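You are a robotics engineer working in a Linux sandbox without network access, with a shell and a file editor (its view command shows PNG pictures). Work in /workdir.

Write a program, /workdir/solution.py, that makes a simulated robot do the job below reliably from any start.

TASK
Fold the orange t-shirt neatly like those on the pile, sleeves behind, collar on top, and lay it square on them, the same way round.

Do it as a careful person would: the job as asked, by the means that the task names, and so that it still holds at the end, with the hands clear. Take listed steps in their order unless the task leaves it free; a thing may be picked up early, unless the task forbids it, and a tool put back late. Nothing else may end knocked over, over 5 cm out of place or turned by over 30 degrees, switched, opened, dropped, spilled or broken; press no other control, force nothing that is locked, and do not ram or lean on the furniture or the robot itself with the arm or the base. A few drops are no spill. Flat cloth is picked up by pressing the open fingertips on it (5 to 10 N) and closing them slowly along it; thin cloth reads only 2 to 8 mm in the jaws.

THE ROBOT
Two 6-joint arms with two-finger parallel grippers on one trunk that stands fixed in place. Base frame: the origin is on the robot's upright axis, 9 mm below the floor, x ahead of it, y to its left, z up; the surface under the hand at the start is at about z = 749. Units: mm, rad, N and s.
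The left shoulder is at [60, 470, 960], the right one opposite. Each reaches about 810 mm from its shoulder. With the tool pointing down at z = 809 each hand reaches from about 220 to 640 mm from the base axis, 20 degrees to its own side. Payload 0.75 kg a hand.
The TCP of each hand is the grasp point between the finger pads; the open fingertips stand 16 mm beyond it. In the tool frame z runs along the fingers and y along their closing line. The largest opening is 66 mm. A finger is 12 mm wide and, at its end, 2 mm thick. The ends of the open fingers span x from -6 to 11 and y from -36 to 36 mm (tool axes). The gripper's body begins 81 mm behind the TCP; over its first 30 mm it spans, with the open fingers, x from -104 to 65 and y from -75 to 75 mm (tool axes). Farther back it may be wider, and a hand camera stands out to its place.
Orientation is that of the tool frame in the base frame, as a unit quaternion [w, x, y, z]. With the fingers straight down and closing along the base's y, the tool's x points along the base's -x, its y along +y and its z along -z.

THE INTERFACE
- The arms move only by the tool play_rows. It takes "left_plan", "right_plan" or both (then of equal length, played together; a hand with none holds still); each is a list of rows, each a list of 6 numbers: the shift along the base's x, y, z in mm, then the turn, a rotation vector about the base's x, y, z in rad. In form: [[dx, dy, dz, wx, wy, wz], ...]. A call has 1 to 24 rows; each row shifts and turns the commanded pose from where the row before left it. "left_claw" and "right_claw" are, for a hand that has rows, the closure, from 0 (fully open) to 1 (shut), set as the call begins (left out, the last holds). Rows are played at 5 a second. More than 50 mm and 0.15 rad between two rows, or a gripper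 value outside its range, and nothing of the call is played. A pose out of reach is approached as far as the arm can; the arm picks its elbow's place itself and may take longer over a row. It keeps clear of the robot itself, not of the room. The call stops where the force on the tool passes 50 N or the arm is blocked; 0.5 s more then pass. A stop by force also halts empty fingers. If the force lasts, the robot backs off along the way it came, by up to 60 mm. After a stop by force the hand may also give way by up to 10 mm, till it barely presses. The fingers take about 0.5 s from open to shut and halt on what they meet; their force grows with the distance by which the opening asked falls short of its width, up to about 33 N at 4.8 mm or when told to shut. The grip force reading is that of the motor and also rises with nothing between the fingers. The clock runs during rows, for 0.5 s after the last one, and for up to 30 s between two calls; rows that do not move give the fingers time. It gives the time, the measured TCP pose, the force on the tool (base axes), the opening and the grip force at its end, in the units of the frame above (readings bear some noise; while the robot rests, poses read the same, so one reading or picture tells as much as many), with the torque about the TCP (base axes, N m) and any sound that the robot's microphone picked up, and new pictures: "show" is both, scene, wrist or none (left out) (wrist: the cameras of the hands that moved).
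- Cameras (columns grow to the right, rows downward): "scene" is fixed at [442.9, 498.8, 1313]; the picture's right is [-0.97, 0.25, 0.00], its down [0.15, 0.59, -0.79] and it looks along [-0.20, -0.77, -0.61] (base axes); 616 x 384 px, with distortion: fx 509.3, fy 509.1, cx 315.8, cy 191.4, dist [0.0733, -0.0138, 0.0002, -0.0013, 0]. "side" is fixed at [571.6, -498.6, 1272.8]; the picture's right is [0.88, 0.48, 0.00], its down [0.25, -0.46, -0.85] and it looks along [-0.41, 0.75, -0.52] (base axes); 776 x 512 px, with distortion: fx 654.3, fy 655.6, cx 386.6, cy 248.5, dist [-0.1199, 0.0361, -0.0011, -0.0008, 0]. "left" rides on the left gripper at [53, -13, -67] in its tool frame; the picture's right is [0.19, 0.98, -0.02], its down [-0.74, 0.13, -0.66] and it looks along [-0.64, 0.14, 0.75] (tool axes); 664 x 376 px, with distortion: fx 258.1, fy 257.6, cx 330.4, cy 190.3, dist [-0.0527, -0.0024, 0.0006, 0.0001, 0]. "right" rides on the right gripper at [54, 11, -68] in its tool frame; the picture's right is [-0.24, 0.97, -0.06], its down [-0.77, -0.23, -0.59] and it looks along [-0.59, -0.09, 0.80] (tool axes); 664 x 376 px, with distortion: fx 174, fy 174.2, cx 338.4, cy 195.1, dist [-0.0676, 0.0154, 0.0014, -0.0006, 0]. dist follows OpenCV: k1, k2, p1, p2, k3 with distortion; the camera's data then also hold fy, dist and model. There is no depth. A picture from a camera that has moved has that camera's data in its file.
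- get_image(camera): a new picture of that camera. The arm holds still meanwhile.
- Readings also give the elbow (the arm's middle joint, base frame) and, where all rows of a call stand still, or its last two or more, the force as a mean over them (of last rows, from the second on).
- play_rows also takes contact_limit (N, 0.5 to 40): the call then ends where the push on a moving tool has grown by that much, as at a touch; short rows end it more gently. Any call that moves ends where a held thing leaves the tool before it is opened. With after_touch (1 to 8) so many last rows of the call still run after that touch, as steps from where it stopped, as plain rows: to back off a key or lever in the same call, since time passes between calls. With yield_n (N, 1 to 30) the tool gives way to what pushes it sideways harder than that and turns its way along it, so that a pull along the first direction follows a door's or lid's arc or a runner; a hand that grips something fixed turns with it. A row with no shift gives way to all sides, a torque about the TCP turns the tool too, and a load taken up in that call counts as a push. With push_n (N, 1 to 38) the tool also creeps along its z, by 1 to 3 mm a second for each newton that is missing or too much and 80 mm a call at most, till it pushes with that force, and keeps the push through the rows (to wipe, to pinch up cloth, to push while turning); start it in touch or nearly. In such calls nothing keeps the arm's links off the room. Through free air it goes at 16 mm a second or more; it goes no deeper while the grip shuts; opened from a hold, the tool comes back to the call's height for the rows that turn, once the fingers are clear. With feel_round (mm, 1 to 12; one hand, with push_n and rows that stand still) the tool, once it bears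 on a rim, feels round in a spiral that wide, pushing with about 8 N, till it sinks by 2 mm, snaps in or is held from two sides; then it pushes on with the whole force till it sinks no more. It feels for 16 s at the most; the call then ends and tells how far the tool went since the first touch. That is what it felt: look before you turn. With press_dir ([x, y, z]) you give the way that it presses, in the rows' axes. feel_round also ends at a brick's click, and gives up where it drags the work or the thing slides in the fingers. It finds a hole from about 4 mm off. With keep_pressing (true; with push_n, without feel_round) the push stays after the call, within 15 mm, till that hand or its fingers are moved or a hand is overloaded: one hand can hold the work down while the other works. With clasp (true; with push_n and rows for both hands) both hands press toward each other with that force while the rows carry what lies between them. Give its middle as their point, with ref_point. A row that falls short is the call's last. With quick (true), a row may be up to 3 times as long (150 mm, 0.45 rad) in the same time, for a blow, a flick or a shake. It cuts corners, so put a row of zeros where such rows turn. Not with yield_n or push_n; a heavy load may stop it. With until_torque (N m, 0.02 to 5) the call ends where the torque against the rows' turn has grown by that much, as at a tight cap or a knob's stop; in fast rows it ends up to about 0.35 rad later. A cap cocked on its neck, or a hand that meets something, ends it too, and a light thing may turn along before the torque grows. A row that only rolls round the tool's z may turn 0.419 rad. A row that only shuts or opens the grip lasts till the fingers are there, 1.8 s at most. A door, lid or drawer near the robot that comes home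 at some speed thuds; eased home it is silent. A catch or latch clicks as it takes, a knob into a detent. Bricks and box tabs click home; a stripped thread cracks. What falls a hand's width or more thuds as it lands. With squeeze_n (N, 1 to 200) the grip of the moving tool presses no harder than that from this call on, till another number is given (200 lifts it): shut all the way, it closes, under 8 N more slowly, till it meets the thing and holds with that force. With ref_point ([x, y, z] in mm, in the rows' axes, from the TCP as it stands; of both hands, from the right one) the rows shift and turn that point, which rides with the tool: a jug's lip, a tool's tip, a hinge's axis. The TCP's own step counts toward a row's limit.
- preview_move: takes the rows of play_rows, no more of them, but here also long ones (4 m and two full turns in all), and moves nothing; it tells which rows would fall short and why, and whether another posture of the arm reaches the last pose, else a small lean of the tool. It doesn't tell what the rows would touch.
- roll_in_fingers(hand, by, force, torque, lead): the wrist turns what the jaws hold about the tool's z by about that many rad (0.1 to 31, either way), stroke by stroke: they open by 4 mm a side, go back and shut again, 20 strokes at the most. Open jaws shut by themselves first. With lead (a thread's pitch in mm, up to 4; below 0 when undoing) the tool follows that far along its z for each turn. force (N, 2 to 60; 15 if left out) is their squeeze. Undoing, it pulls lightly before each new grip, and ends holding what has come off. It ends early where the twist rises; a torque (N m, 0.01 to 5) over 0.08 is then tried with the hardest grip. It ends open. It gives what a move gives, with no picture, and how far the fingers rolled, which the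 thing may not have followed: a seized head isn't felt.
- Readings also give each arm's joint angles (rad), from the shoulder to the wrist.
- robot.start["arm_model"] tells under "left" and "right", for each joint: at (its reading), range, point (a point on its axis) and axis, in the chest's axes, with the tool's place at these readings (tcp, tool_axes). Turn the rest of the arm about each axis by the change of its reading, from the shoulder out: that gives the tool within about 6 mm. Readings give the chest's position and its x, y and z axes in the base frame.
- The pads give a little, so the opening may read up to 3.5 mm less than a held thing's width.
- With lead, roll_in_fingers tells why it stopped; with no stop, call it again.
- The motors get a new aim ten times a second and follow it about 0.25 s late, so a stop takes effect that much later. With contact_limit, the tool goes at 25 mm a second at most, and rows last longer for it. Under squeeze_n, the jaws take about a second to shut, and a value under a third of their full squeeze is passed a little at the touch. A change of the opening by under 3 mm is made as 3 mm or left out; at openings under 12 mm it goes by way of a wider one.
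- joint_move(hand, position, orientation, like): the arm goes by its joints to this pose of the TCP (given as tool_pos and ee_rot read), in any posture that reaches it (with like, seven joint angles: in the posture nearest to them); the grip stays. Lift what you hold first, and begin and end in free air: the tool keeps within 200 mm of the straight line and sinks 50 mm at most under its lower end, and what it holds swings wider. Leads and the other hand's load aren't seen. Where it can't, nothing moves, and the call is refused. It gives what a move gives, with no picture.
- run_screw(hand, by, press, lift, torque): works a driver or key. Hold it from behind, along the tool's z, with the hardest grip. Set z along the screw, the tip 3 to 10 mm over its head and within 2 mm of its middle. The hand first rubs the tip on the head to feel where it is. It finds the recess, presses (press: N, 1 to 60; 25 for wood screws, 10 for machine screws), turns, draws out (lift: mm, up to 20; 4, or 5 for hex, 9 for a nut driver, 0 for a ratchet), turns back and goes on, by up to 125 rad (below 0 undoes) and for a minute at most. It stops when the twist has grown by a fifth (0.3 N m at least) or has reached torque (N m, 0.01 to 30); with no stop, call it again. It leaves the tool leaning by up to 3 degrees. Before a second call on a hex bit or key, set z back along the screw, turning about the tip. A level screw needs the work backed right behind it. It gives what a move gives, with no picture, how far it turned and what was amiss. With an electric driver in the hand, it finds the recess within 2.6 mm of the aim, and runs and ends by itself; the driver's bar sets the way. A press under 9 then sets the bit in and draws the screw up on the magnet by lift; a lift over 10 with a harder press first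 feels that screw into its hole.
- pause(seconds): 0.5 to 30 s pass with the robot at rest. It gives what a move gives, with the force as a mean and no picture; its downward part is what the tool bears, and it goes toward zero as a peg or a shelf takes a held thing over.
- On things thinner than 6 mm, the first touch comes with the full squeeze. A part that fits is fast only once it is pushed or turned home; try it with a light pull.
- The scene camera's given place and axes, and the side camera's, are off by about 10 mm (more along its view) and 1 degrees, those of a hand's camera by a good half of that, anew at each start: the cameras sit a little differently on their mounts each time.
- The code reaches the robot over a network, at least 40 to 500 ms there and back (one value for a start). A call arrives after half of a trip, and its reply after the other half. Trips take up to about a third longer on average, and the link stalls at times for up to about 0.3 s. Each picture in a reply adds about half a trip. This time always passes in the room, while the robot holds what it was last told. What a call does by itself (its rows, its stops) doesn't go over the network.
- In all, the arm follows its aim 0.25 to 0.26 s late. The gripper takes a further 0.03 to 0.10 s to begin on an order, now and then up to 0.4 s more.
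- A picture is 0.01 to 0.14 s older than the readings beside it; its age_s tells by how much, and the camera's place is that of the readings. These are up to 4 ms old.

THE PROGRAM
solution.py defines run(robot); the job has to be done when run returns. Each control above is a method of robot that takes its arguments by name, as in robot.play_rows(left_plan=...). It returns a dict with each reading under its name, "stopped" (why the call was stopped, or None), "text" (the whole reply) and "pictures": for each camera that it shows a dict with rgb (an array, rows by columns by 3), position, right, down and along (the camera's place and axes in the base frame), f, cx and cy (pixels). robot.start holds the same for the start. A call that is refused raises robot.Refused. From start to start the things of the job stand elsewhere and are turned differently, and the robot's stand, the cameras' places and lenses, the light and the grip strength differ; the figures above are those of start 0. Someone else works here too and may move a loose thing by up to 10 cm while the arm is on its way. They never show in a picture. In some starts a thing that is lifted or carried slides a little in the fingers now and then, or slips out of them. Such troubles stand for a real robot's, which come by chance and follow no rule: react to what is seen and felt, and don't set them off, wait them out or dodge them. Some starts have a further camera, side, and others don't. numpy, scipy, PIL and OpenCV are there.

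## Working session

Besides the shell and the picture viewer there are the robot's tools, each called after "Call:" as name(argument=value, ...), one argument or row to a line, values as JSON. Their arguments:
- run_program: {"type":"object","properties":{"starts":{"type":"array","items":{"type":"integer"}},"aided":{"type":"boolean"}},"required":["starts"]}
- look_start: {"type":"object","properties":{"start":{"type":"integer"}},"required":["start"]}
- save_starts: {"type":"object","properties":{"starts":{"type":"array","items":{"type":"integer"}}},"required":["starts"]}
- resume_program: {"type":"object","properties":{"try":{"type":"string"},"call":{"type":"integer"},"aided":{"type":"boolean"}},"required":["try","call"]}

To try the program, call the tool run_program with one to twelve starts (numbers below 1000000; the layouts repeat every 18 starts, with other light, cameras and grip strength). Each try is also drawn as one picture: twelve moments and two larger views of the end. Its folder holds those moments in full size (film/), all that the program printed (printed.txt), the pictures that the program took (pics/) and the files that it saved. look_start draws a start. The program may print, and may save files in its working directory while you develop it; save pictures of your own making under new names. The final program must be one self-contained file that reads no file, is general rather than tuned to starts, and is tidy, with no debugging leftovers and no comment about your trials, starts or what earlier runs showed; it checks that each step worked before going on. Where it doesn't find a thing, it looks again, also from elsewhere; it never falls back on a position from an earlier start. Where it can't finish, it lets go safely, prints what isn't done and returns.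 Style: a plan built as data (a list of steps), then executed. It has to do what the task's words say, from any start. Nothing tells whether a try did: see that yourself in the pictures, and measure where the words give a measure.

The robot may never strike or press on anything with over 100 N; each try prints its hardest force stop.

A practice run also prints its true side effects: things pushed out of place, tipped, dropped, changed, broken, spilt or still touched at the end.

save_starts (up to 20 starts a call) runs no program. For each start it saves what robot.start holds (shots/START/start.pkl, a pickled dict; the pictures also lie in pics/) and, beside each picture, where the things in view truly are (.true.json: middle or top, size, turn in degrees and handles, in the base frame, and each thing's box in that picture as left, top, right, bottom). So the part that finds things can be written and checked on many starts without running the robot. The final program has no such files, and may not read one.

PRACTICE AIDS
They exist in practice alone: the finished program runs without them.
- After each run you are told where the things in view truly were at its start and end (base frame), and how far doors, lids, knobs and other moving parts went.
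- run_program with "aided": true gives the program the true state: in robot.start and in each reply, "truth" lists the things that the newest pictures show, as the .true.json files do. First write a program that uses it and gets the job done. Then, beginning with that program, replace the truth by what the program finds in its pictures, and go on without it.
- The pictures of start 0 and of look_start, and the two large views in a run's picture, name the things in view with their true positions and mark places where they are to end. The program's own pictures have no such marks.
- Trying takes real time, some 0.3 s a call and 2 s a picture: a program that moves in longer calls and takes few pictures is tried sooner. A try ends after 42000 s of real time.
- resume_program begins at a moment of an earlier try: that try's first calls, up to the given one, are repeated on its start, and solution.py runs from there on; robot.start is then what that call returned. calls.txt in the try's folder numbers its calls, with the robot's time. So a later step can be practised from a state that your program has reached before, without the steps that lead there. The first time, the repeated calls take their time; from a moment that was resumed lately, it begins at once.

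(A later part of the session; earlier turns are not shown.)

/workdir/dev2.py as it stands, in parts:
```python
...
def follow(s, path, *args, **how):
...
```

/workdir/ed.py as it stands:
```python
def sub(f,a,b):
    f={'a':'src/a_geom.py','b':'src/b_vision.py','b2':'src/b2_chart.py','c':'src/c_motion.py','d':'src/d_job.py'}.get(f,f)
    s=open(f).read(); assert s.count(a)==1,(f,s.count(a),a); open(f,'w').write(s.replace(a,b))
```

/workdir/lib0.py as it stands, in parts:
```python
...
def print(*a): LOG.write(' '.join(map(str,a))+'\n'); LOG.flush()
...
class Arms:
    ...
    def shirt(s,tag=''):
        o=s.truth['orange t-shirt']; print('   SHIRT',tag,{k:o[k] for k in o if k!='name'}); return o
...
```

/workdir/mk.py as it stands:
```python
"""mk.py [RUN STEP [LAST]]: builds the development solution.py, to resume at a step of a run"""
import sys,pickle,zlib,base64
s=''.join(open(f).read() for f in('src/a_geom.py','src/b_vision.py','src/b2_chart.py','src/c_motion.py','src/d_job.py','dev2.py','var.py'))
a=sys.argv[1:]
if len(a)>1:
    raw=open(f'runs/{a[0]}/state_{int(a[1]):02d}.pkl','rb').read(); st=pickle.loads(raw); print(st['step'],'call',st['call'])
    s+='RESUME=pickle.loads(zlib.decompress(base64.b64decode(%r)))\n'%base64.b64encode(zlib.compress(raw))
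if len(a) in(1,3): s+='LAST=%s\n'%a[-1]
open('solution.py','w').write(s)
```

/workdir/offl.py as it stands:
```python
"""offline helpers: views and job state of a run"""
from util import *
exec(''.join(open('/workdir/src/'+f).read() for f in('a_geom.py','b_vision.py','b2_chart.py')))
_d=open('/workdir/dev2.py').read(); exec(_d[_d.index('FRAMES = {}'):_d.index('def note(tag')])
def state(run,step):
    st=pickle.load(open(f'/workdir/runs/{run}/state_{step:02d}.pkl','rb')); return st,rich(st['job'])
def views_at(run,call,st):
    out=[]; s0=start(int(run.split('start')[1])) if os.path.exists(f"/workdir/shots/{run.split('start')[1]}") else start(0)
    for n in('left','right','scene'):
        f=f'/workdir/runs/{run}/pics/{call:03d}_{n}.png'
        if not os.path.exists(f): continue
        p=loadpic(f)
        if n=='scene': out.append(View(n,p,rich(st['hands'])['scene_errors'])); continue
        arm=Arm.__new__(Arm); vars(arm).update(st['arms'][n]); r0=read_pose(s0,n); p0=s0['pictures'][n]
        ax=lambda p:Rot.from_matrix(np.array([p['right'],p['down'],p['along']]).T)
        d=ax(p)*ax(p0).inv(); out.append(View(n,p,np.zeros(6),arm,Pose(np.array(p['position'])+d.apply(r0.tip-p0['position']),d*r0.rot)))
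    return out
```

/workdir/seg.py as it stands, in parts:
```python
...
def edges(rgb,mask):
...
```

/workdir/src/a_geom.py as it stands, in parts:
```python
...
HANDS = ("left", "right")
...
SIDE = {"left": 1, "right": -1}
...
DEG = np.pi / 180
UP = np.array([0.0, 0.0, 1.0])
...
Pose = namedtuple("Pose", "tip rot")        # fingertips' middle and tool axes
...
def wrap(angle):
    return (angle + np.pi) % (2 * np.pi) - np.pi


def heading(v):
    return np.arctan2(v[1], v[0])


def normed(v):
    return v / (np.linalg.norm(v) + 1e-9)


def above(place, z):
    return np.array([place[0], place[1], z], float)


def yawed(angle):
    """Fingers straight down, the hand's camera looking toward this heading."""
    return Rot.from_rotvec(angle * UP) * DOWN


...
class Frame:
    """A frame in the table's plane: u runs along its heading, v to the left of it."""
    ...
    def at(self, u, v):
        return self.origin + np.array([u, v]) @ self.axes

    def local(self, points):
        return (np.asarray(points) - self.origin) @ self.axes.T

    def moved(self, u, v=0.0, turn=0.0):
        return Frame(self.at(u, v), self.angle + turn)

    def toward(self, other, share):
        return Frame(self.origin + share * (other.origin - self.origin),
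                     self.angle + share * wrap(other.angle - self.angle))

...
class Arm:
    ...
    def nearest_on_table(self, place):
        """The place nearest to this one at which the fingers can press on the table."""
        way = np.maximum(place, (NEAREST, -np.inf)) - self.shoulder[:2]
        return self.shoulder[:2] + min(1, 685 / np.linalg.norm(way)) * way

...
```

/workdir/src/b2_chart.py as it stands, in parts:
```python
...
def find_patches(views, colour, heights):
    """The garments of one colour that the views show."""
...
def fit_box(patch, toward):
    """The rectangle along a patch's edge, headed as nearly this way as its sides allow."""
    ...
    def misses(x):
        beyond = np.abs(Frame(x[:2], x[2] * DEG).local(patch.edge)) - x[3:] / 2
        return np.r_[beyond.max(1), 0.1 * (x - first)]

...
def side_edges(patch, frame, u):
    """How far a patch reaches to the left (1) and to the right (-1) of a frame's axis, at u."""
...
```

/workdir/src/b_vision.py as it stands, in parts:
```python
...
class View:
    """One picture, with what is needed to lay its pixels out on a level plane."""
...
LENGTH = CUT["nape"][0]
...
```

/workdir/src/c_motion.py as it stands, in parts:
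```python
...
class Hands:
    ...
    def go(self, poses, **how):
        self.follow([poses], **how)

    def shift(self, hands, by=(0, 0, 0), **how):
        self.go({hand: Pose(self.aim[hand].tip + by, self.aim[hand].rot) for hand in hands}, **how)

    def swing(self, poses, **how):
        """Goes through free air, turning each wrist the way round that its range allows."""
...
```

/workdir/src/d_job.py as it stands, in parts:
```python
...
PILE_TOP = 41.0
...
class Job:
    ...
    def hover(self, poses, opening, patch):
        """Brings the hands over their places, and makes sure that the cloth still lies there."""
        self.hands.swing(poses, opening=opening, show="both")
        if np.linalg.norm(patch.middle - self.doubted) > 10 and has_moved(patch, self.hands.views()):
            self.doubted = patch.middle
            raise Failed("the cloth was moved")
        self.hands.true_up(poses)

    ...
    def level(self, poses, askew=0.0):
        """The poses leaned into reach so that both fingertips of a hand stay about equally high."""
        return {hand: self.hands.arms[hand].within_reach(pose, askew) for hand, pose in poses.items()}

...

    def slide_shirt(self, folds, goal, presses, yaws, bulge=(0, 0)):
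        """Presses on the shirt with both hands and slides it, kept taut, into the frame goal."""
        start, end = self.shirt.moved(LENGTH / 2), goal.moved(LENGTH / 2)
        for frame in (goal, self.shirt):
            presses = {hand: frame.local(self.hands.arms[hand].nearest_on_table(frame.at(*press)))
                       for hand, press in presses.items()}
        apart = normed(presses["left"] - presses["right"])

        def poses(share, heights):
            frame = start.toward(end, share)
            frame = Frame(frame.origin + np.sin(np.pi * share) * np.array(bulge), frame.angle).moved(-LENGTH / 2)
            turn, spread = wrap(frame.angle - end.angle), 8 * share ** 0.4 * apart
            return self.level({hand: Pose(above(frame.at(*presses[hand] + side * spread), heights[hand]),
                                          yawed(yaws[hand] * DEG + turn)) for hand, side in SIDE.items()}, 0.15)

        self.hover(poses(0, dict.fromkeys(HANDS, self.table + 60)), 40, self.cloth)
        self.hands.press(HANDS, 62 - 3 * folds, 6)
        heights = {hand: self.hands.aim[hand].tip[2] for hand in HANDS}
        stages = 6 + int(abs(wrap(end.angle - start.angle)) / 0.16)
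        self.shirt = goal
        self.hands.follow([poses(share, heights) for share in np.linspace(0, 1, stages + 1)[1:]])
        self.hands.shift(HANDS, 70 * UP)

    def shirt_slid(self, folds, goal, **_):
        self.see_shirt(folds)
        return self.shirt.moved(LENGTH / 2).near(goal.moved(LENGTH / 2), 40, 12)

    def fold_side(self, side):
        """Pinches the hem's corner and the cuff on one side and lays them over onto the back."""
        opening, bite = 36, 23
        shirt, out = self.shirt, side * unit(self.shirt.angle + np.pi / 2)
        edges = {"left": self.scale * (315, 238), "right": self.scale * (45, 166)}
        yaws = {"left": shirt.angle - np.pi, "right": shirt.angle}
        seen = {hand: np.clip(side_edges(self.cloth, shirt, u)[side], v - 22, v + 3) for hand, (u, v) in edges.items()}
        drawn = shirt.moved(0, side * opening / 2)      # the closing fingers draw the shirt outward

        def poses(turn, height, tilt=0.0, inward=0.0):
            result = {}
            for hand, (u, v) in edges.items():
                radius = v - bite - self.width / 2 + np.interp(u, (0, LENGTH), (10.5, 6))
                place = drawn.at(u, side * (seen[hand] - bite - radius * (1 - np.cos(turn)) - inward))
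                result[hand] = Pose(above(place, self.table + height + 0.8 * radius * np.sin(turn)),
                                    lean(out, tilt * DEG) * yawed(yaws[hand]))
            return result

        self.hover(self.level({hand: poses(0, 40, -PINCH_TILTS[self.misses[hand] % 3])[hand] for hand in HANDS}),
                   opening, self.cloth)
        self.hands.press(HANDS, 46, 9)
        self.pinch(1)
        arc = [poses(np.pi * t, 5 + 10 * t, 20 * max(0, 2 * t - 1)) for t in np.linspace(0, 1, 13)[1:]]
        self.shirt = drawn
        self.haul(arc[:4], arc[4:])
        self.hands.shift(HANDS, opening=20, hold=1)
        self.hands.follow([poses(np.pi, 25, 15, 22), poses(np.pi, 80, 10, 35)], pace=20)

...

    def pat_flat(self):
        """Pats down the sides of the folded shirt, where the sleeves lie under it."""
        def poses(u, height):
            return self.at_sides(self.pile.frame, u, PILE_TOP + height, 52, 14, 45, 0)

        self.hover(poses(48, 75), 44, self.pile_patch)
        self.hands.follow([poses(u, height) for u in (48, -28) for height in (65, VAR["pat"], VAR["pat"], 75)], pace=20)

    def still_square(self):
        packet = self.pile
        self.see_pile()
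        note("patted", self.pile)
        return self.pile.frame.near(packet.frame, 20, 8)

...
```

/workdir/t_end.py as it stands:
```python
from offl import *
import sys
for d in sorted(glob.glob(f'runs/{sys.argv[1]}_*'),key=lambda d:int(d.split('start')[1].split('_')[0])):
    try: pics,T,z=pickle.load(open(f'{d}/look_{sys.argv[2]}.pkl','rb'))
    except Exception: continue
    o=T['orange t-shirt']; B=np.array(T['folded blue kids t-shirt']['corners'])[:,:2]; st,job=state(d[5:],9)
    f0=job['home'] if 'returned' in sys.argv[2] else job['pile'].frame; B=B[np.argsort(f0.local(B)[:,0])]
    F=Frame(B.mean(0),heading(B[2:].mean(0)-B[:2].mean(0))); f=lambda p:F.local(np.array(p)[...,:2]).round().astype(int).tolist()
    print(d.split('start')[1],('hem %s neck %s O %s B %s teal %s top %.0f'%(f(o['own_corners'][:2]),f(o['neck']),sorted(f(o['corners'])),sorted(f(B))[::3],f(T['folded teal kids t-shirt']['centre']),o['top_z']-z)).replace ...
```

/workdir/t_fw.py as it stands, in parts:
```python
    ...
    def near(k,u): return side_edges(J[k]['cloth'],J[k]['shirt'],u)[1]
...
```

```bash
cd /workdir && python - <<'E'
from ed import sub
s=open('src/d_job.py').read()
a=s.index('    def slide_shirt(self'); b=s.index('    def shirt_slid(self')
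s=s[:a]+'''    def slide_shirt(self, folds, goal, presses, yaws, bulge=(0, 0)):
        """Presses on the shirt with both hands and slides it, kept taut, into the frame goal.

        The table's drag pulls the cloth askew; a short stroke back takes that out again."""
        start, end = self.shirt.moved(LENGTH / 2), goal.moved(LENGTH / 2)
        if start.near(end, 15, 4):
            return
        for frame in (goal, self.shirt):
            presses = {hand: frame.local(self.hands.arms[hand].nearest_on_table(frame.at(*press)))
                       for hand, press in presses.items()}
        way = np.mean([np.linalg.norm(goal.at(*press) - self.shirt.at(*press)) for press in presses.values()])
        size, apart = min(1, way / 150), normed(presses["left"] - presses["right"])

        def poses(share, heights, pull=8):
            frame = start.toward(end, share)
            frame = Frame(frame.origin + size * np.sin(np.pi * share) * np.array(bulge), frame.angle).moved(-LENGTH / 2)
            turn, spread = wrap(frame.angle - end.angle), pull * size * share ** 0.4 * apart
            return self.level({hand: Pose(above(frame.at(*presses[hand] + side * spread), heights[hand]),
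                                          yawed(yaws[hand] * DEG + turn)) for hand, side in SIDE.items()}, 0.15)

        self.hover(poses(0, dict.fromkeys(HANDS, self.table + 60)), 40, self.cloth)
        self.hands.press(HANDS, 62 - 3 * folds, 6)
        heights = {hand: self.hands.aim[hand].tip[2] for hand in HANDS}
        stages = 6 + int(abs(wrap(end.angle - start.angle)) / 0.16)
        self.shirt = goal
        self.hands.follow([poses(share, heights) for share in np.linspace(0, 1 + 12 * size / way, stages + 1)[1:]])
        self.hands.go(poses(1 - VAR["back"] * size / way, heights, pull=4), pace=15)
        self.hands.shift(HANDS, 70 * UP)

'''+s[b:]
a=s.index('    def pat_flat(self'); b=s.index('    def still_square(self')
s=s[:a]+'''    def pat_flat(self):
        """Pats down the folded shirt's collar, and its sides where the sleeves lie under it."""
        frame = self.pile.frame
        spots = [(-65, 48), (-10, 48), (45, 48), (58, 0), (45, -48), (-10, -48), (-65, -48)]
        path = [self.level({"right": Pose(above(frame.at(*spot), self.table + PILE_TOP + height),
                                          yawed(wrap(2 * frame.angle) / 2))})
                for spot in spots for height in (65, 6, 6, 70)]
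        self.hands.swing(path[0], opening=44)
        self.hands.follow(path[1:], pace=25)

'''+s[b:]
open('src/d_job.py','w').write(s)
sub('d','''        seen = {hand: np.clip(side_edges(self.cloth, shirt, u)[side], v - 22, v + 3) for hand, (u, v) in edges.items()}
''','''        seen = {hand: np.clip(side_edges(self.cloth, shirt, u)[side], v - 32 - 15 * self.misses[hand], v + 3)
                for hand, (u, v) in edges.items()}
''')
sub('d','np.interp(u, (0, LENGTH), (10.5, 6))','9')
E
cat > var.py <<'E'
def variant(k):
    return dict(back=16)
E
awk '/STEP fold in the far/{n++} n>=1' runs/044_start29/log.txt | grep -E 'hover<fold_side|pinch|TROUBLE|# shirt|TRUE' | sed 's/ q \[[^]]*\]//; s/ rot \[[^]]*\]//; s/corners: .*top_z/top_z/; s/  */ /g' | cut -c1-170 | head -27;  awk '/STEP fold in the far/{exit} 1' runs/044_start29/log.txt | tail -2 | sed 's/corners: .*top_z/top_z/'; ls runs/044_start29/pics | grep right.png | tr '\n' ' ' | sed 's/_right.png//g'
```

```text
32 swing<hover<fold_side l t 85.2 aim [581. 186. 776.] err [-8.5 2.6 -3.5] z [ -4. -28. -96.] Fz 0.8 w 35.6 481
32 swing<hover<fold_side r t 85.2 aim [510. -86. 776.] err [-6.2 -3.6 -0.7] z [ -4. 20. -98.] Fz 1.4 w 36.1 481
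35 shift<pinch l t 89.8 aim [581. 186. 731.] err [ 4.1 -1.1 2.3] z [ -4. -28. -96.] Fz 7.0 w 0.0 524
35 shift<pinch r t 89.8 aim [510. -86. 727.] err [ 2. 4.9 10.8] z [ -4. 20. -98.] Fz 12.1 w 2.2 524
# TROUBLE the fingers closed on nothing @35 t90
 TRUE orange t-shi {centre: [395,102,737],top_z: 755,own_corners: [[522,-120,736],[367,-115,746],[418,208,751],[599,215,733]],lies_open: 0.73,neck: [351,300,734]}
# shirt [ 353.9 -133.8] 91.0 [55.6 74.4] 3.6 @40 t99
 TRUE orange t-shi {centre: [395,102,737],top_z: 755,own_corners: [[522,-120,736],[367,-115,746],[418,208,751],[599,215,733]],lies_open: 0.73,neck: [351,300,734]}
# TROUBLE check @40 t99
# shirt [ 347. -136.9] 91.1 [67.9 78.7] 3.6 @48 t114
 TRUE orange t-shi {centre: [381,100,736],top_z: 754,own_corners: [[518,-121,735],[346,-120,746],[405,207,751],[587,216,734]],lies_open: 0.75,neck: [339,299,734]}
49 swing<hover<fold_side l t 117.6 aim [576. 184. 776.] err [-5.9 1.9 -6.6] z [ -8. -34. -94.] Fz 1.3 w 35.9 724
49 swing<hover<fold_side r t 117.6 aim [509. -88. 776.] err [-6.3 -4.9 -0.4] z [ -5. 18. -98.] Fz 1.1 w 36.1 724
52 shift<pinch l t 122.4 aim [576. 184. 731.] err [ 4.6 -1.6 3.1] z [ -8. -34. -94.] Fz 8.2 w 0.0 767
52 shift<pinch r t 122.4 aim [509. -88. 729.] err [1.2 3.8 8.2] z [ -5. 18. -98.] Fz 9.0 w 2.2 767
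# TROUBLE the fingers closed on nothing @52 t122
 TRUE orange t-shi {centre: [389,97,737],top_z: 754,own_corners: [[518,-120,739],[368,-122,747],[409,205,751],[590,216,734]],lies_open: 0.73,neck: [339,295,734]}
# shirt [ 353.4 -139.1] 92.3 [51.8 77.4] 3.7 @57 t132
 TRUE orange t-shi {centre: [389,97,737],top_z: 754,own_corners: [[518,-120,739],[368,-122,747],[409,205,751],[590,216,734]],lies_open: 0.73,neck: [339,295,734]}
# TROUBLE check @57 t132
# shirt [ 351.2 -137.2] 92.3 [63.3 81. ] 4.3 @64 t146
 TRUE orange t-shi {centre: [381,101,736],top_z: 753,own_corners: [[522,-113,740],[350,-122,747],[402,209,751],[584,219,734]],lies_open: 0.74,neck: [334,299,734]}
65 swing<hover<fold_side l t 149.2 aim [574. 188. 776.] err [-9.1 0.4 -4.9] z [ 1. -9. -100.] Fz 0.3 w 36.1 946
65 swing<hover<fold_side r t 149.2 aim [513. -86. 776.] err [-8.1 -4.2 1.8] z [ -5. 22. -97.] Fz 0.9 w 36.1 946
68 shift<pinch l t 154.2 aim [574. 188. 729.] err [ 3.7 -2.3 3.3] z [ 1. -9. -100.] Fz 6.9 w 2.2 997
68 shift<pinch r t 154.2 aim [513. -86. 727.] err [ 1.5 3.4 10.9] z [ -5. 22. -97.] Fz 8.5 w 2.6 997
 TRUE orange t-shi {centre: [361,97,739],top_z: 767,own_corners: [[363,-119,752],[371,-123,745],[417,204,750],[310,200,757]],lies_open: 0.45,neck: [351,292,734]}
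# shirt [ 347.2 -132.3] 90.4 [66.6 80.2] 3.7 @31 t82
   TRUE orange t-shi {centre: [384,105,736],top_z: 755,own_corners: [[519,-125,734],[348,-113,746],[408,211,752],[596,217,734]],lies_open: 0.76,neck: [344,305,734]}
000 001 002 003 005 006 008 009 010 011 012 017 018 031 032 038 039 049 050 058 059 068 069 076 077 086 087 096 097 103 104 105 106 110 111 117 124 125 129 130 134 135 139 140 144 145 149 
```

```bash
cd /workdir && python mk.py && for k in 16 8 12; do python mock2.py $k 2>&1 | grep -v STEP | tail -6; done
```

```text
   RISK right [485. -77. 745.] [ 11.  70. -54.] True 16.7
   RISK left [573. 194. 755.] [-6. 69. 64.] True 15.9
   RISK right [507. -77. 755.] [  8.  68. -54.] True 17.0
   RISK right [548. -59. 738.] [  11.   52. -166.] True 18.1
   RISK right [548. -59. 775.] [  13.   55. -154.] True 18.2
The orange shirt lies folded on the pile.
   RISK right [484. -77. 745.] [ 11.  70. -54.] True 16.7
   RISK left [572. 194. 755.] [-6. 69. 64.] True 15.9
   RISK right [506. -77. 755.] [  8.  67. -54.] True 17.0
   RISK right [548. -59. 738.] [  11.   52. -166.] True 18.1
   RISK right [548. -59. 775.] [  13.   55. -154.] True 18.2
The orange shirt lies folded on the pile.
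   RISK right [483. -78. 745.] [ 11.  70. -54.] True 16.7
   RISK left [571. 194. 755.] [-6. 69. 64.] True 15.9
   RISK right [505. -77. 755.] [  8.  67. -54.] True 17.0
   RISK right [548. -59. 738.] [  11.   52. -166.] True 18.1
   RISK right [548. -59. 775.] [  13.   55. -154.] True 18.2
The orange shirt lies folded on the pile.
```

Call:
run_program(
  starts=[34,21,22,26,29,31,28,27,0,30],
  aided=true,
)

```text
start 34: the program ran to its end; ended at 238 s after 95 calls; force stops 0; side effects: none; picture: runs/045_start34/film.png
truly, at the start (base frame, mm): orange t-shirt middle [455.0, -81.0, 740.0], its own corners (two of the hem, then the upper outer ends) [[205.0, -218.0, 740.0], [245.0, 112.0, 740.0], [599.0, 155.0, 740.0], [538.0, -346.0, 741.0]], the middle of its top edge [656.0, -106.0, 739.0], 100% lying open; folded blue kids t-shirt middle [384.0, -523.0, 768.0]; folded teal kids t-shirt middle [379.0, -516.0, 748.0]
truly, at the end (base frame, mm): orange t-shirt middle [377.0, -521.0, 790.0], its own corners (two of the hem, then the upper outer ends) [[469.0, -539.0, 791.0], [468.0, -555.0, 793.0], [397.0, -576.0, 786.0], [336.0, -422.0, 779.0]], the middle of its top edge [491.0, -533.0, 780.0], 26% lying open; folded blue kids t-shirt middle [398.0, -522.0, 767.0]; folded teal kids t-shirt middle [396.0, -521.0, 747.0]
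truly, parts that move: socket switch turns from -7 (shut) to 7 (open) degrees: -7 at the start, -7 to -7 on the way, -7 at the end
The orange shirt lies folded on the pile.

start 21: the program ran to its end; ended at 222 s after 92 calls; force stops 0; side effects: none; picture: runs/045_start21/film.png
truly, at the start (base frame, mm): orange t-shirt middle [443.0, 148.0, 750.0], its own corners (two of the hem, then the upper outer ends) [[209.0, -16.0, 749.0], [213.0, 317.0, 750.0], [560.0, 399.0, 750.0], [555.0, -106.0, 750.0]], the middle of its top edge [645.0, 146.0, 749.0], 100% lying open; folded blue kids t-shirt middle [487.0, -297.0, 778.0]; folded teal kids t-shirt middle [479.0, -294.0, 757.0]
truly, at the end (base frame, mm): orange t-shirt middle [471.0, -304.0, 799.0], its own corners (two of the hem, then the upper outer ends) [[562.0, -277.0, 804.0], [567.0, -292.0, 805.0], [468.0, -268.0, 788.0], [394.0, -252.0, 799.0]], the middle of its top edge [573.0, -252.0, 797.0], 27% lying open; folded blue kids t-shirt middle [491.0, -289.0, 776.0]; folded teal kids t-shirt middle [486.0, -287.0, 757.0]
truly, parts that move: socket switch turns from -7 (shut) to 7 (open) degrees: -7 at the start, -7 to -7 on the way, -7 at the end; second socket switch turns from -7 (shut) to 7 (open) degrees: 7 at the start, 7 to 7 on the way, 7 at the end
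The orange shirt lies folded on the pile.

start 22: the program ran to its end; ended at 233 s after 93 calls; force stops 0; side effects: none; picture: runs/045_start22/film.png
truly, at the start (base frame, mm): orange t-shirt middle [419.0, 124.0, 732.0], its own corners (two of the hem, then the upper outer ends) [[185.0, -38.0, 732.0], [190.0, 295.0, 732.0], [538.0, 375.0, 733.0], [530.0, -130.0, 733.0]], the middle of its top edge [622.0, 121.0, 732.0], 100% lying open; folded blue kids t-shirt middle [522.0, -335.0, 760.0]; folded teal kids t-shirt middle [515.0, -329.0, 740.0]
truly, at the end (base frame, mm): orange t-shirt middle [505.0, -337.0, 780.0], its own corners (two of the hem, then the upper outer ends) [[595.0, -331.0, 780.0], [586.0, -352.0, 781.0], [521.0, -377.0, 773.0], [444.0, -268.0, 784.0]], the middle of its top edge [624.0, -309.0, 772.0], 28% lying open; folded blue kids t-shirt middle [533.0, -329.0, 758.0]; folded teal kids t-shirt middle [528.0, -326.0, 739.0]; socket switch middle [884.0, -356.0, 1017.0], turned to -7.0 degrees (shut -7.0, open 7.0); second socket switch middle [882.0, -385.0, 1017.0], turned to 7.0 degrees (shut -7.0, open 7.0)
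truly, parts that move: socket switch turns from -7 (shut) to 7 (open) degrees: -7 at the start, -7 to -7 on the way, -7 at the end; second socket switch turns from -7 (shut) to 7 (open) degrees: 7 at the start, 7 to 7 on the way, 7 at the end
The orange shirt lies folded on the pile.

start 26: the program ran to its end; ended at 207 s after 101 calls; force stops 0; side effects: none; picture: runs/045_start26/film.png
truly, at the start (base frame, mm): orange t-shirt middle [502.0, 137.0, 736.0], its own corners (two of the hem, then the upper outer ends) [[286.0, -49.0, 736.0], [256.0, 282.0, 736.0], [594.0, 398.0, 737.0], [638.0, -104.0, 737.0]], the middle of its top edge [704.0, 155.0, 736.0], 100% lying open; folded blue kids t-shirt middle [517.0, -346.0, 764.0]; folded teal kids t-shirt middle [511.0, -340.0, 744.0]
truly, at the end (base frame, mm): orange t-shirt middle [486.0, -317.0, 778.0], its own corners (two of the hem, then the upper outer ends) [[528.0, -233.0, 741.0], [548.0, -272.0, 782.0], [525.0, -420.0, 774.0], [476.0, -286.0, 777.0]], the middle of its top edge [611.0, -351.0, 777.0], 29% lying open; folded blue kids t-shirt middle [514.0, -350.0, 762.0]; folded teal kids t-shirt middle [512.0, -352.0, 743.0]
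Could not fold the shirt in half on the pile: its size or edges are 38 mm off the pile's.
Not done: fold the shirt in half on the pile; pat the shirt flat.

start 29: the program ran to its end; ended at 236 s after 96 calls; force stops 0; side effects: none; picture: runs/045_start29/film.png
truly, at the start (base frame, mm): orange t-shirt middle [486.0, 125.0, 735.0], its own corners (two of the hem, then the upper outer ends) [[279.0, -72.0, 734.0], [234.0, 258.0, 734.0], [565.0, 391.0, 735.0], [634.0, -109.0, 735.0]], the middle of its top edge [687.0, 153.0, 734.0], 100% lying open; folded blue kids t-shirt middle [461.0, -283.0, 762.0]; folded teal kids t-shirt middle [454.0, -278.0, 742.0]
truly, at the end (base frame, mm): orange t-shirt middle [441.0, -280.0, 784.0], its own corners (two of the hem, then the upper outer ends) [[526.0, -252.0, 783.0], [533.0, -276.0, 783.0], [457.0, -333.0, 782.0], [371.0, -235.0, 782.0]], the middle of its top edge [560.0, -247.0, 775.0], 28% lying open; folded blue kids t-shirt middle [464.0, -272.0, 761.0]; folded teal kids t-shirt middle [463.0, -275.0, 742.0]
The orange shirt lies folded on the pile.

start 31: the program ran to its end; ended at 194 s after 85 calls; force stops 0; side effects: none; picture: runs/045_start31/film.png
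truly, at the start (base frame, mm): orange t-shirt middle [496.0, 137.0, 746.0], its own corners (two of the hem, then the upper outer ends) [[262.0, -26.0, 745.0], [267.0, 307.0, 746.0], [615.0, 387.0, 746.0], [606.0, -117.0, 746.0]], the middle of its top edge [699.0, 134.0, 745.0], 100% lying open; folded blue kids t-shirt middle [406.0, -284.0, 774.0]; folded teal kids t-shirt middle [400.0, -278.0, 753.0]
truly, at the end (base frame, mm): orange t-shirt middle [399.0, -280.0, 794.0], its own corners (two of the hem, then the upper outer ends) [[500.0, -280.0, 794.0], [489.0, -301.0, 797.0], [418.0, -355.0, 796.0], [329.0, -232.0, 793.0]], the middle of its top edge [511.0, -256.0, 798.0], 27% lying open; folded blue kids t-shirt middle [424.0, -276.0, 772.0]; folded teal kids t-shirt middle [420.0, -272.0, 753.0]
The orange shirt lies folded on the pile.

start 28: the program ran to its end; ended at 214 s after 93 calls; force stops 0; side effects: none; picture: runs/045_start28/film.png
truly, at the start (base frame, mm): orange t-shirt middle [453.0, 52.0, 739.0], its own corners (two of the hem, then the upper outer ends) [[218.0, -110.0, 738.0], [224.0, 223.0, 739.0], [571.0, 302.0, 740.0], [563.0, -202.0, 739.0]], the middle of its top edge [655.0, 49.0, 738.0], 100% lying open; folded blue kids t-shirt middle [492.0, -397.0, 767.0]; folded teal kids t-shirt middle [485.0, -393.0, 746.0]
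truly, at the end (base frame, mm): orange t-shirt middle [479.0, -393.0, 786.0], its own corners (two of the hem, then the upper outer ends) [[563.0, -348.0, 787.0], [573.0, -381.0, 787.0], [492.0, -421.0, 781.0], [416.0, -344.0, 786.0]], the middle of its top edge [591.0, -359.0, 779.0], 27% lying open; folded blue kids t-shirt middle [503.0, -385.0, 765.0]; folded teal kids t-shirt middle [498.0, -383.0, 746.0]
The orange shirt lies folded on the pile.

start 27: the program ran to its end; ended at 262 s after 89 calls; force stops 0; side effects: none; picture: runs/045_start27/film.png
truly, at the start (base frame, mm): orange t-shirt middle [458.0, 109.0, 745.0], its own corners (two of the hem, then the upper outer ends) [[212.0, -35.0, 745.0], [243.0, 297.0, 745.0], [596.0, 349.0, 746.0], [548.0, -153.0, 746.0]], the middle of its top edge [660.0, 90.0, 745.0], 100% lying open
truly, at the end (base frame, mm): orange t-shirt middle [525.0, -313.0, 793.0], its own corners (two of the hem, then the upper outer ends) [[619.0, -329.0, 801.0], [619.0, -338.0, 794.0], [518.0, -347.0, 786.0], [516.0, -217.0, 775.0]], the middle of its top edge [632.0, -340.0, 803.0], 27% lying open; folded blue kids t-shirt middle [552.0, -318.0, 771.0]; folded teal kids t-shirt middle [550.0, -313.0, 752.0]
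truly, parts that move: socket switch turns from -7 (shut) to 7 (open) degrees: -7 at the start, -7 to -7 on the way, -7 at the end; second socket switch turns from -7 (shut) to 7 (open) degrees: 7 at the start, 7 to 7 on the way, 7 at the end
The orange shirt lies folded on the pile.

start 0: the program ran to its end; ended at 204 s after 87 calls; force stops 0; side effects: none; picture: runs/045_start0/film.png
truly, at the start (base frame, mm): orange t-shirt middle [426.0, 54.0, 751.0], its own corners (two of the hem, then the upper outer ends) [[197.0, -117.0, 751.0], [191.0, 216.0, 751.0], [535.0, 309.0, 752.0], [545.0, -196.0, 752.0]], the middle of its top edge [628.0, 58.0, 751.0], 100% lying open; folded blue kids t-shirt middle [365.0, -447.0, 779.0]; folded teal kids t-shirt middle [362.0, -439.0, 759.0]
truly, at the end (base frame, mm): orange t-shirt middle [356.0, -452.0, 798.0], its own corners (two of the hem, then the upper outer ends) [[446.0, -486.0, 799.0], [432.0, -504.0, 799.0], [329.0, -490.0, 796.0], [363.0, -350.0, 789.0]], the middle of its top edge [462.0, -493.0, 791.0], 27% lying open; folded blue kids t-shirt middle [383.0, -452.0, 777.0]; folded teal kids t-shirt middle [381.0, -446.0, 758.0]
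The orange shirt lies folded on the pile.

start 30: the program ran to its end; ended at 218 s after 92 calls; force stops 0; side effects: none; picture: runs/045_start30/film.png
truly, at the start (base frame, mm): orange t-shirt middle [491.0, -32.0, 738.0], its own corners (two of the hem, then the upper outer ends) [[326.0, -266.0, 737.0], [217.0, 49.0, 738.0], [517.0, 244.0, 739.0], [681.0, -233.0, 739.0]], the middle of its top edge [682.0, 34.0, 737.0], 100% lying open; folded blue kids t-shirt middle [355.0, -532.0, 766.0]; folded teal kids t-shirt middle [352.0, -524.0, 745.0]
truly, at the end (base frame, mm): orange t-shirt middle [350.0, -523.0, 786.0], its own corners (two of the hem, then the upper outer ends) [[445.0, -531.0, 785.0], [440.0, -568.0, 787.0], [320.0, -583.0, 782.0], [379.0, -484.0, 776.0]], the middle of its top edge [454.0, -571.0, 786.0], 27% lying open; folded blue kids t-shirt middle [375.0, -532.0, 764.0]; folded teal kids t-shirt middle [371.0, -527.0, 745.0]
The orange shirt lies folded on the pile.
```

```bash
cd /workdir && python t_sh.py 045 | head -10; python t_end.py 045 9stacked | sed 's/ B .*top/ top/'; for t in 10patted; do python t_end.py 045 $t | awk '{printf "%s:%s ", $1,$NF}'; echo; done; ./rs 045 'lifted|stacked|TROUBLE' 170; for d in runs/045_*; do awk -v n=${d##*start} '/STEP fold in the near/{exit} /# shirt/{gsub(/[][]/,""); printf "%s:%.0f,%.0f,%.0f°,m%.1f  ", n,$3,$4,$5,$8}' $d/log.txt; done; python steps.py 045 2shirt,4shirt,5strip,6strip,7strip 26,29,34,22
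```

```text
045  0 W 175 seen 146 140 139 149 152 hem 163 rear 180 front 166 | drift  -4 top  13 neck   4 hemskew  16 bend  -3 ang -0
045 21 W 176 seen 155 144 141 141 138 hem 153 rear 173 front 174 | drift -18 top   8 neck   1 hemskew  15 bend  -5 ang 1
045 22 W 178 seen 148 138 142 151 151 hem 163 rear 171 front 165 | drift  -4 top  15 neck  13 hemskew  21 bend  -4 ang 1
045 26 W 176 seen 157 156 157 162 60 hem 162 rear 205 front 172 | drift 104 top -21 neck -18 hemskew  36 bend  16 ang -2
045 27 W 173 seen 152 145 142 143 143 hem 154 rear 161 front 164 | drift  15 top   7 neck   5 hemskew  15 bend  -5 ang -0
045 28 W 177 seen 154 149 153 159 153 hem 165 rear 185 front 169 | drift   2 top  10 neck   0 hemskew  12 bend   0 ang 0
045 29 W 179 seen 134 133 138 150 148 hem 165 rear 171 front 169 | drift  12 top  10 neck  12 hemskew  19 bend  -0 ang -3
045 30 W 174 seen 148 142 148 150 145 hem 164 rear 180 front 176 | drift  36 top  -1 neck  -5 hemskew  -2 bend  -6 ang -0
045 31 W 178 seen 153 149 150 159 157 hem 162 rear 191 front 166 | drift  10 top   6 neck  10 hemskew  13 bend  -2 ang -2
045 34 W 178 seen 151 145 143 143 143 hem 160 rear 174 front 170 | drift  11 top   4 neck   7 hemskew  17 bend  -1 ang -3
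0 hem [[85,-5 77,-27]] neck [103,-5] O [[-104,-97 -97,83 97,78 101,-89]] top 75
21 hem [[83,-13 82,-30]] neck [103,5] O [[-99,-92 -96,81 90,91 101,-83]] top 82
22 hem [[74,-9 61,-27]] neck [108,8] O [[-113,-86 -95,85 102,-85 102,79]] top 80
26 hem [[44,146 58,78]] neck [107,-11] O [[-103,-42 -94,163 84,-84 118,88]] top 74
27 hem [[82,7 82,-3]] neck [102,-1] O [[-105,79 -103,-82 95,-85 97,79]] top 78
28 hem [[83,19 79,-18]] neck [106,-2] O [[-100,-86 -94,99 99,85 100,-84]] top 72
29 hem [[77,10 80,-17]] neck [111,6] O [[-98,85 -90,-85 103,-88 104,81]] top 80
30 hem [[79,30 87,-12]] neck [105,-9] O [[-111,-69 -94,110 90,97 96,-79]] top 78
31 hem [[88,-8 76,-30]] neck [103,13] O [[-101,-92 -91,99 95,86 101,-80]] top 76
34 hem [[87,-2 89,-17]] neck [107,8] O [[-95,-90 -92,84 103,86 104,-84]] top 79
0:72 21:78 22:75 27:76 28:69 29:71 30:78 31:74 34:75 
0 lifted -10 7.0 @70|stacked (345,-102 36° 209x186) [-6.6 -8.5] 0.2 16 @77
21 lifted -21 19 @70|stacked (333,-79 37° 209x189) [-3.1 -5.3] 3.0 18 @77|T check @87
22 lifted -9.2 5.0 @71|stacked (341,-98 39° 217x187) [-7.2 -4.2] 2.5 14 @78|T check @88
26 T check @62|lifted 0 -6.0 @85|stacked (347,-81 23° 213x190) [-0.6 28 ] -12 38 @92
27 lifted 2.0 -8.4 @67|stacked (348,-97 34° 207x184) [-4.8 -2.4] -1.6 14 @74|T check @84
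28 lifted -8.0 3.6 @71|stacked (328,-91 36° 212x195) [-5.9 -0.3] 0.8 23 @78|T check @88
29 T short row 2: the arm would meet the robot's body; short by 9.0 mm and 0.035 rad @42|lifted -2.8 -2.6 @79|stacked (355,-111 32° 209x192) [-3.5 -4.5] -1.2 15 @86
30 lifted 23 -33 @74|stacked (326,-89 27° 211x189) [-3.8 6.8] -3.8 20 @81
31 lifted 1.6 -7.9 @68|stacked (329,-90 33° 207x195) [-8.1 2.3] 0.7 22 @75
34 T short row 1: the arm would meet the robot's body; short by 8.0 mm and 0.035 rad @41|lifted 0.0 -6.0 @78|stacked (358,-105 36° 207x180) [-4.9 -4.6] 1.6 8.8 @85
0:480,-121,84°,m8.4  21:483,-113,85°,m7.4  22:474,-118,84°,m8.7  26:494,-117,87°,m8.5  27:488,-119,85°,m6.2  28:489,-120,85°,m6.4  29:480,-118,84°,m8.3  30:499,-132,88°,m4.3  31:478,-114,84°,m8.5  34:486,-131,85°,m6.4  
```

View /workdir/v/m.png

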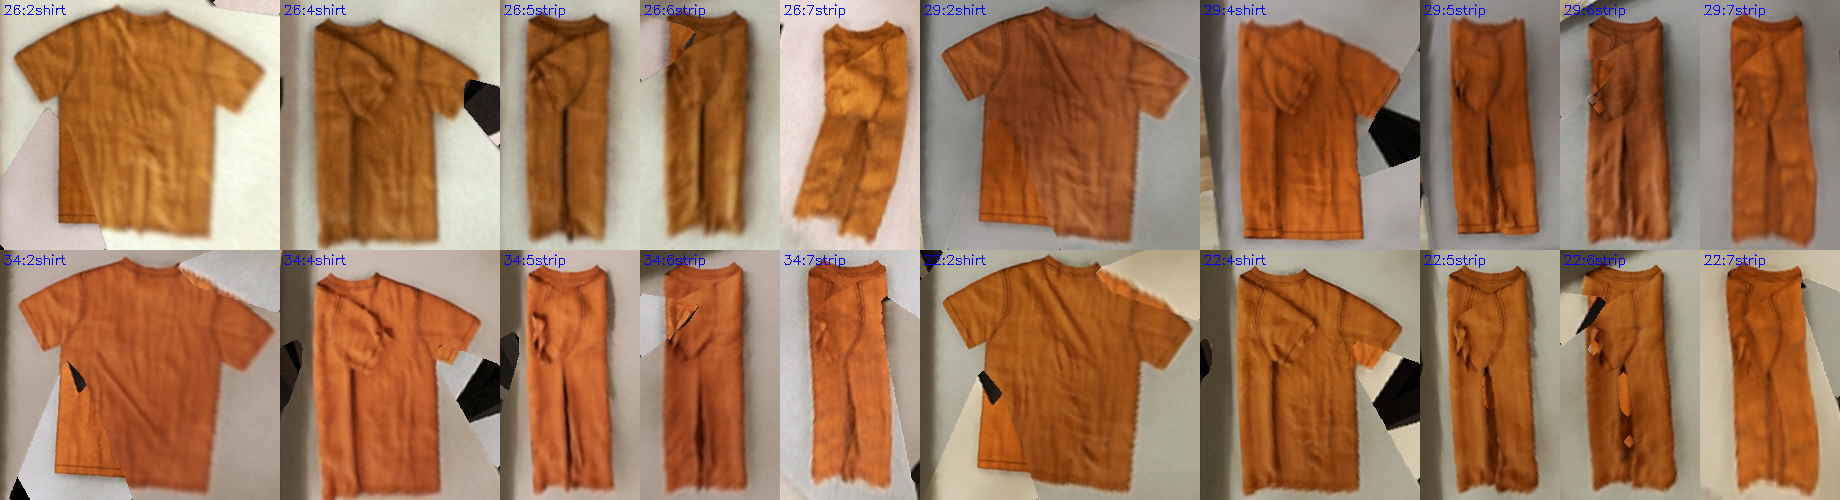

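```bash
cd /workdir && f(){ awk '/STEP slide the pile within/{exit} /STEP make room/{n++} n>=1 || /# strip/' runs/$1/log.txt | grep -vE 'survey|moved|shift<' | sed 's/ q \[[^]]*\]//; s/ rot \[[^]]*\]//; s/own_corners.*neck/neck/; s/  */ /g; s/ t [0-9.]* / /; s/<[a-z_<]*//' | cut -c1-170; }; f 045_start26; echo; f 044_start26 | tail -12; echo; f 045_start22 | tail -11
```

```text
# strip Box(364,85 90.6° 415x153) [np.float64(144.0), np.float64(148.0), np.float64(152.0), np.float64(156.0), np.float64(156.0)] @46 t95
# strip Box(464,44 155.9° 413x147) [np.float64(137.0), np.float64(140.0), np.float64(147.0), np.float64(150.0), np.float64(152.0)] @56 t112
# STEP make room for the pile @56 t112
57 swing l aim [554. 29. 799.] err [-7.5 4. -5.7] z [ 19. -42. -89.] Fz 1.7 w 39.9 796
57 swing r aim [305. 88. 799.] err [-5.1 -4.5 -1.1] z [ 25. 8. -97.] Fz 0.7 w 39.6 796
58 press l aim [554. 29. 743.] err [-1.8 -0.3 -3.4] z [ 19. -42. -89.] Fz 4.4 w 39.9 805
58 press r aim [305. 88. 743.] err [-1.2 -0.2 1.9] z [ 25. 8. -97.] Fz 6.0 w 39.8 805
59 slide_shirt l aim [700. 218. 743.] err [ 0.9 -2.4 -4.6] z [ 56. -5. -83.] Fz 1.7 w 39.9 849
59 slide_shirt r aim [546. -6. 743.] err [0.1 4. 0.7] z [ 24. 42. -88.] Fz 4.8 w 39.6 849
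60 slide_shirt l aim [688. 197. 743.] err [ 5.6 7.3 -6.9] z [ 52. -11. -85.] Fz 2.8 w 39.6 862
60 slide_shirt r aim [511. 2. 743.] err [ 9.5 -1.8 -0.7] z [ 22. 30. -93.] Fz 2.7 w 39.9 862
# strip Box(603,77 -161.4° 358x157) [np.float64(66.0), np.float64(154.0), np.float64(151.0), np.float64(161.0), np.float64(91.0)] @62 t125
 TRUE orange t-shi {centre: [601,75,745],corners: [[484,-64,736],[810,49,740],[778,217,747],[415,46,744]],top_z: 791,neck: [467,-16,736]}
# TROUBLE check @62 t125
# STEP make room for the pile @62 t125
63 swing l aim [649. 120. 799.] err [-4. 3.7 -6.1] z [ 46. -25. -85.] Fz 0.6 w 39.9 882
63 swing r aim [430. -8. 799.] err [-9.3 -5.8 -1.2] z [ 8. 7. -99.] Fz 0.8 w 39.6 882
64 press l aim [649. 120. 743.] err [-0.1 1. -1.7] z [ 46. -25. -85.] Fz 2.2 w 39.9 889
64 press r aim [430. -8. 743.] err [-2. -1.1 -0.8] z [ 8. 7. -99.] Fz 2.5 w 39.6 889
65 press l aim [649. 120. 740.] err [ 0.1 0.9 -0.3] z [ 46. -25. -85.] Fz 4.3 w 39.9 897
65 press r aim [430. -8. 740.] err [-0.7 0.4 -1. ] z [ 8. 7. -99.] Fz 2.2 w 39.6 897
66 press r aim [430. -8. 737.] err [-1. 0.3 -0.1] z [ 8. 7. -99.] Fz 2.6 w 39.6 906
67 press l aim [649. 120. 737.] err [0.5 0.8 1.1] z [ 46. -25. -85.] Fz 5.0 w 39.9 915
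67 press r aim [430. -8. 734.] err [-0.7 0.7 2.6] z [ 8. 7. -99.] Fz 5.6 w 39.6 915
68 slide_shirt l aim [692. 216. 737.] err [ -2.3 -15.8 1.3] z [ 53. -6. -85.] Fz 5.1 w 39.6 943
68 slide_shirt r aim [540. -1. 734.] err [-5.2 7.9 4.8] z [ 25. 41. -88.] Fz 9.7 w 40.0 943
69 slide_shirt l aim [684. 198. 737.] err [3.1 0.9 1.2] z [ 51. -9. -86.] Fz 5.7 w 39.9 955
69 slide_shirt r aim [521. -2. 734.] err [10.4 1.5 4.5] z [ 22. 32. -92.] Fz 4.5 w 39.5 955
# strip Box(653,138 -142.2° 375x160) [np.float64(106.0), np.float64(163.0), np.float64(152.0), np.float64(157.0), np.float64(156.0)] @71 t140
 TRUE orange t-shi {centre: [650,134,743],corners: [[556,-41,738],[863,173,740],[789,327,746],[465,61,745]],top_z: 780,neck: [531,4,736]}

# strip Box(470,44 159.9° 417x143) [np.float64(129.0), np.float64(133.0), np.float64(142.0), np.float64(149.0), np.float64(154.0)] @50 t102
# STEP make room for the pile @50 t102
51 swing l aim [562. 34. 799.] err [-6.6 3. -7.9] z [ 21. -41. -89.] Fz 0.9 w 39.9 749
51 swing r aim [310. 76. 799.] err [-7.8 -1.3 0.7] z [ 19. 6. -98.] Fz 0.5 w 39.9 749
52 press l aim [562. 34. 743.] err [-2.2 -1.2 -3.3] z [ 21. -41. -89.] Fz 5.0 w 39.9 757
52 press r aim [310. 76. 743.] err [-1.6 1.6 1.7] z [ 19. 6. -98.] Fz 1.1 w 39.9 757
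53 press r aim [310. 76. 739.] err [-0.8 3.1 4.7] z [ 19. 6. -98.] Fz 3.9 w 40.0 770
54 press r aim [310. 76. 737.] err [-0.5 3.6 5.8] z [ 19. 6. -98.] Fz 5.4 w 40.0 783
55 slide_shirt l aim [696. 211. 743.] err [-0.7 -3. -3.4] z [ 54. -7. -84.] Fz 3.3 w 39.9 837
55 slide_shirt r aim [530. -4. 737.] err [1.2 3.4 5.1] z [ 23. 36. -90.] Fz 5.0 w 39.8 837
# strip Box(625,102 -146.6° 395x146) [np.float64(128.0), np.float64(140.0), np.float64(142.0), np.float64(145.0), np.float64(163.0)] @57 t116
 TRUE orange t-shi {centre: [623,97,742],corners: [[533,-79,741],[839,145,736],[780,272,739],[425,48,744]],top_z: 766,neck: [479,-20,736]}

51 swing r aim [305. 84. 789.] err [-3.7 -6.9 -1.7] z [ 23. 8. -97.] Fz 0.4 w 39.6 829
52 press l aim [555. 30. 733.] err [ 2.4 -2.2 0.4] z [ 19. -41. -89.] Fz 7.4 w 40.0 837
52 press r aim [305. 84. 733.] err [ 0.6 -1.8 0.7] z [ 23. 8. -97.] Fz 3.8 w 39.6 837
53 press r aim [305. 84. 731.] err [ 1. -0.3 3. ] z [ 23. 8. -97.] Fz 3.9 w 39.6 848
54 press r aim [305. 84. 729.] err [ 1. -0. 4.2] z [ 23. 8. -97.] Fz 6.0 w 39.6 860
55 slide_shirt l aim [700. 218. 733.] err [ 3.4 -11.2 2.2] z [ 56. -5. -83.] Fz 3.5 w 39.8 906
55 slide_shirt r aim [546. -6. 729.] err [-5.9 6.8 4.8] z [ 24. 42. -88.] Fz 5.0 w 39.6 906
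56 slide_shirt l aim [688. 197. 733.] err [11.7 5.2 1.2] z [ 52. -11. -85.] Fz 8.1 w 40.3 925
56 slide_shirt r aim [511. 2. 729.] err [ 8.6 -0.9 3.9] z [ 22. 30. -93.] Fz 6.5 w 39.8 925
# strip Box(632,120 -144.1° 413x146) [np.float64(150.0), np.float64(150.0), np.float64(141.0), np.float64(138.0), np.float64(141.0)] @58 t131
 TRUE orange t-shi {centre: [625,114,737],corners: [[495,-62,735],[846,172,741],[768,315,732],[416,51,732]],top_z: 758,neck: [454,9,732]}
```

```bash
cd /workdir && cat > t_tip.py <<'E'
from offl import *
import sys,re
for run in sys.argv[1:]:
  out=[]
  for d in sorted(glob.glob(f'runs/{run}_*'),key=lambda d:int(d.split('start')[1].split('_')[0])):
    try: st,job=state(d[5:],9); pics,T,z=pickle.load(open(f'{d}/look_9stacked.pkl','rb')); o7=pickle.load(open(f'{d}/look_8fetched.pkl','rb'))[1]['orange t-shirt']
    except Exception: continue
    o=T['orange t-shirt']; V=View('',pics['right'],np.zeros(6)); P=job['pile']
    p=min(find_patches([V],packet_mask,z+np.array([50,62])),key=lambda p:np.linalg.norm(p.middle-P.frame.origin)); b=fit_box(p,P.frame.angle)
    C=np.array(o['corners'])[:,:2]; F=Frame(C.mean(0),b.frame.angle); t=np.array(o['own_corners'][2:]); l=F.local(t[:,:2])
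    h=np.array(o7['own_corners'][:2]).mean(0)[:2]; G=Frame(h,heading(o7['neck'][:2]-h))
    out.append('%s: (%.0f)%.0f,%.0f,%.0f'%(d.split('start')[1],G.local(o7['own_corners'][3][:2])[1],*l[1],t[1,2]-z)+' n%.0f,%.0f'%(l[0,1],t[0,2]-z))
  print(run,' | '.join(out))
E
python t_tip.py 042 043 044 045;  python stk.py 045 9stacked:s,10patted:s,9stacked:r,10patted:r 34,21,22,29,31,28,27,0
```

```text
042 0: (44)-60,85,53 n-72,48 | 3: (60)-42,35,47 n-51,43 | 6: (70)-9,70,61 n31,70 | 19: (72)-14,76,54 n41,59 | 23: (68)-35,57,48 n-72,45 | 25: (65)-3,65,57 n-35,44 | 26: (71)-19,77,44 n-58,39 | 27: (85)-44,51,49 n-46,39 | 28: (64)-18,49,41 n-40,38 | 31: (30)-49,93,46 n-77,51 | 34: (34)-21,80,47 n-94,44 | 35: (66)-18,55,47 n-83,49
043 20: (72)-55,37,56 n-74,49 | 21: (69)-55,103,30 n-73,53 | 22: (35)-40,70,50 n-89,50 | 24: (67)-32,91,60 n-41,49 | 27: (79)-37,65,61 n-51,44 | 29: (42)-36,53,43 n-105,37 | 30: (62)12,47,38 n-6,36 | 31: (70)-53,74,54 n-83,48 | 32: (65)-16,58,44 n-82,47 | 33: (59)-10,66,49 n-64,47 | 34: (26)-38,72,43 n-40,47 | 35: (67)-17,57,47 n-85,52
044 16: (56)-8,94,43 n-72,48 | 19: (74)-15,71,53 n-42,47 | 21: (74)-70,82,57 n-56,50 | 22: (40)-52,51,49 n-61,47 | 24: (76)-24,75,59 n3,38 | 26: (50)-17,67,36 n-118,37 | 27: (64)-36,58,61 n-71,53 | 28: (27)-16,69,41 n-106,53 | 29: (37)-38,69,42 n-97,37 | 30: (62)-3,64,43 n-18,42 | 33: (73)-25,75,49 n20,47
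045 0: (69)-43,92,39 n-48,46 | 21: (77)-56,82,57 n32,42 | 22: (62)-62,77,61 n-42,43 | 26: (44)-27,35,36 n-94,35 | 27: (77)-44,100,37 n-31,43 | 28: (45)-56,71,52 n-32,43 | 29: (58)-74,59,50 n-54,45 | 30: (55)5,41,37 n-76,44 | 31: (66)-76,52,53 n-79,53 | 34: (53)-68,94,43 n-51,48
```

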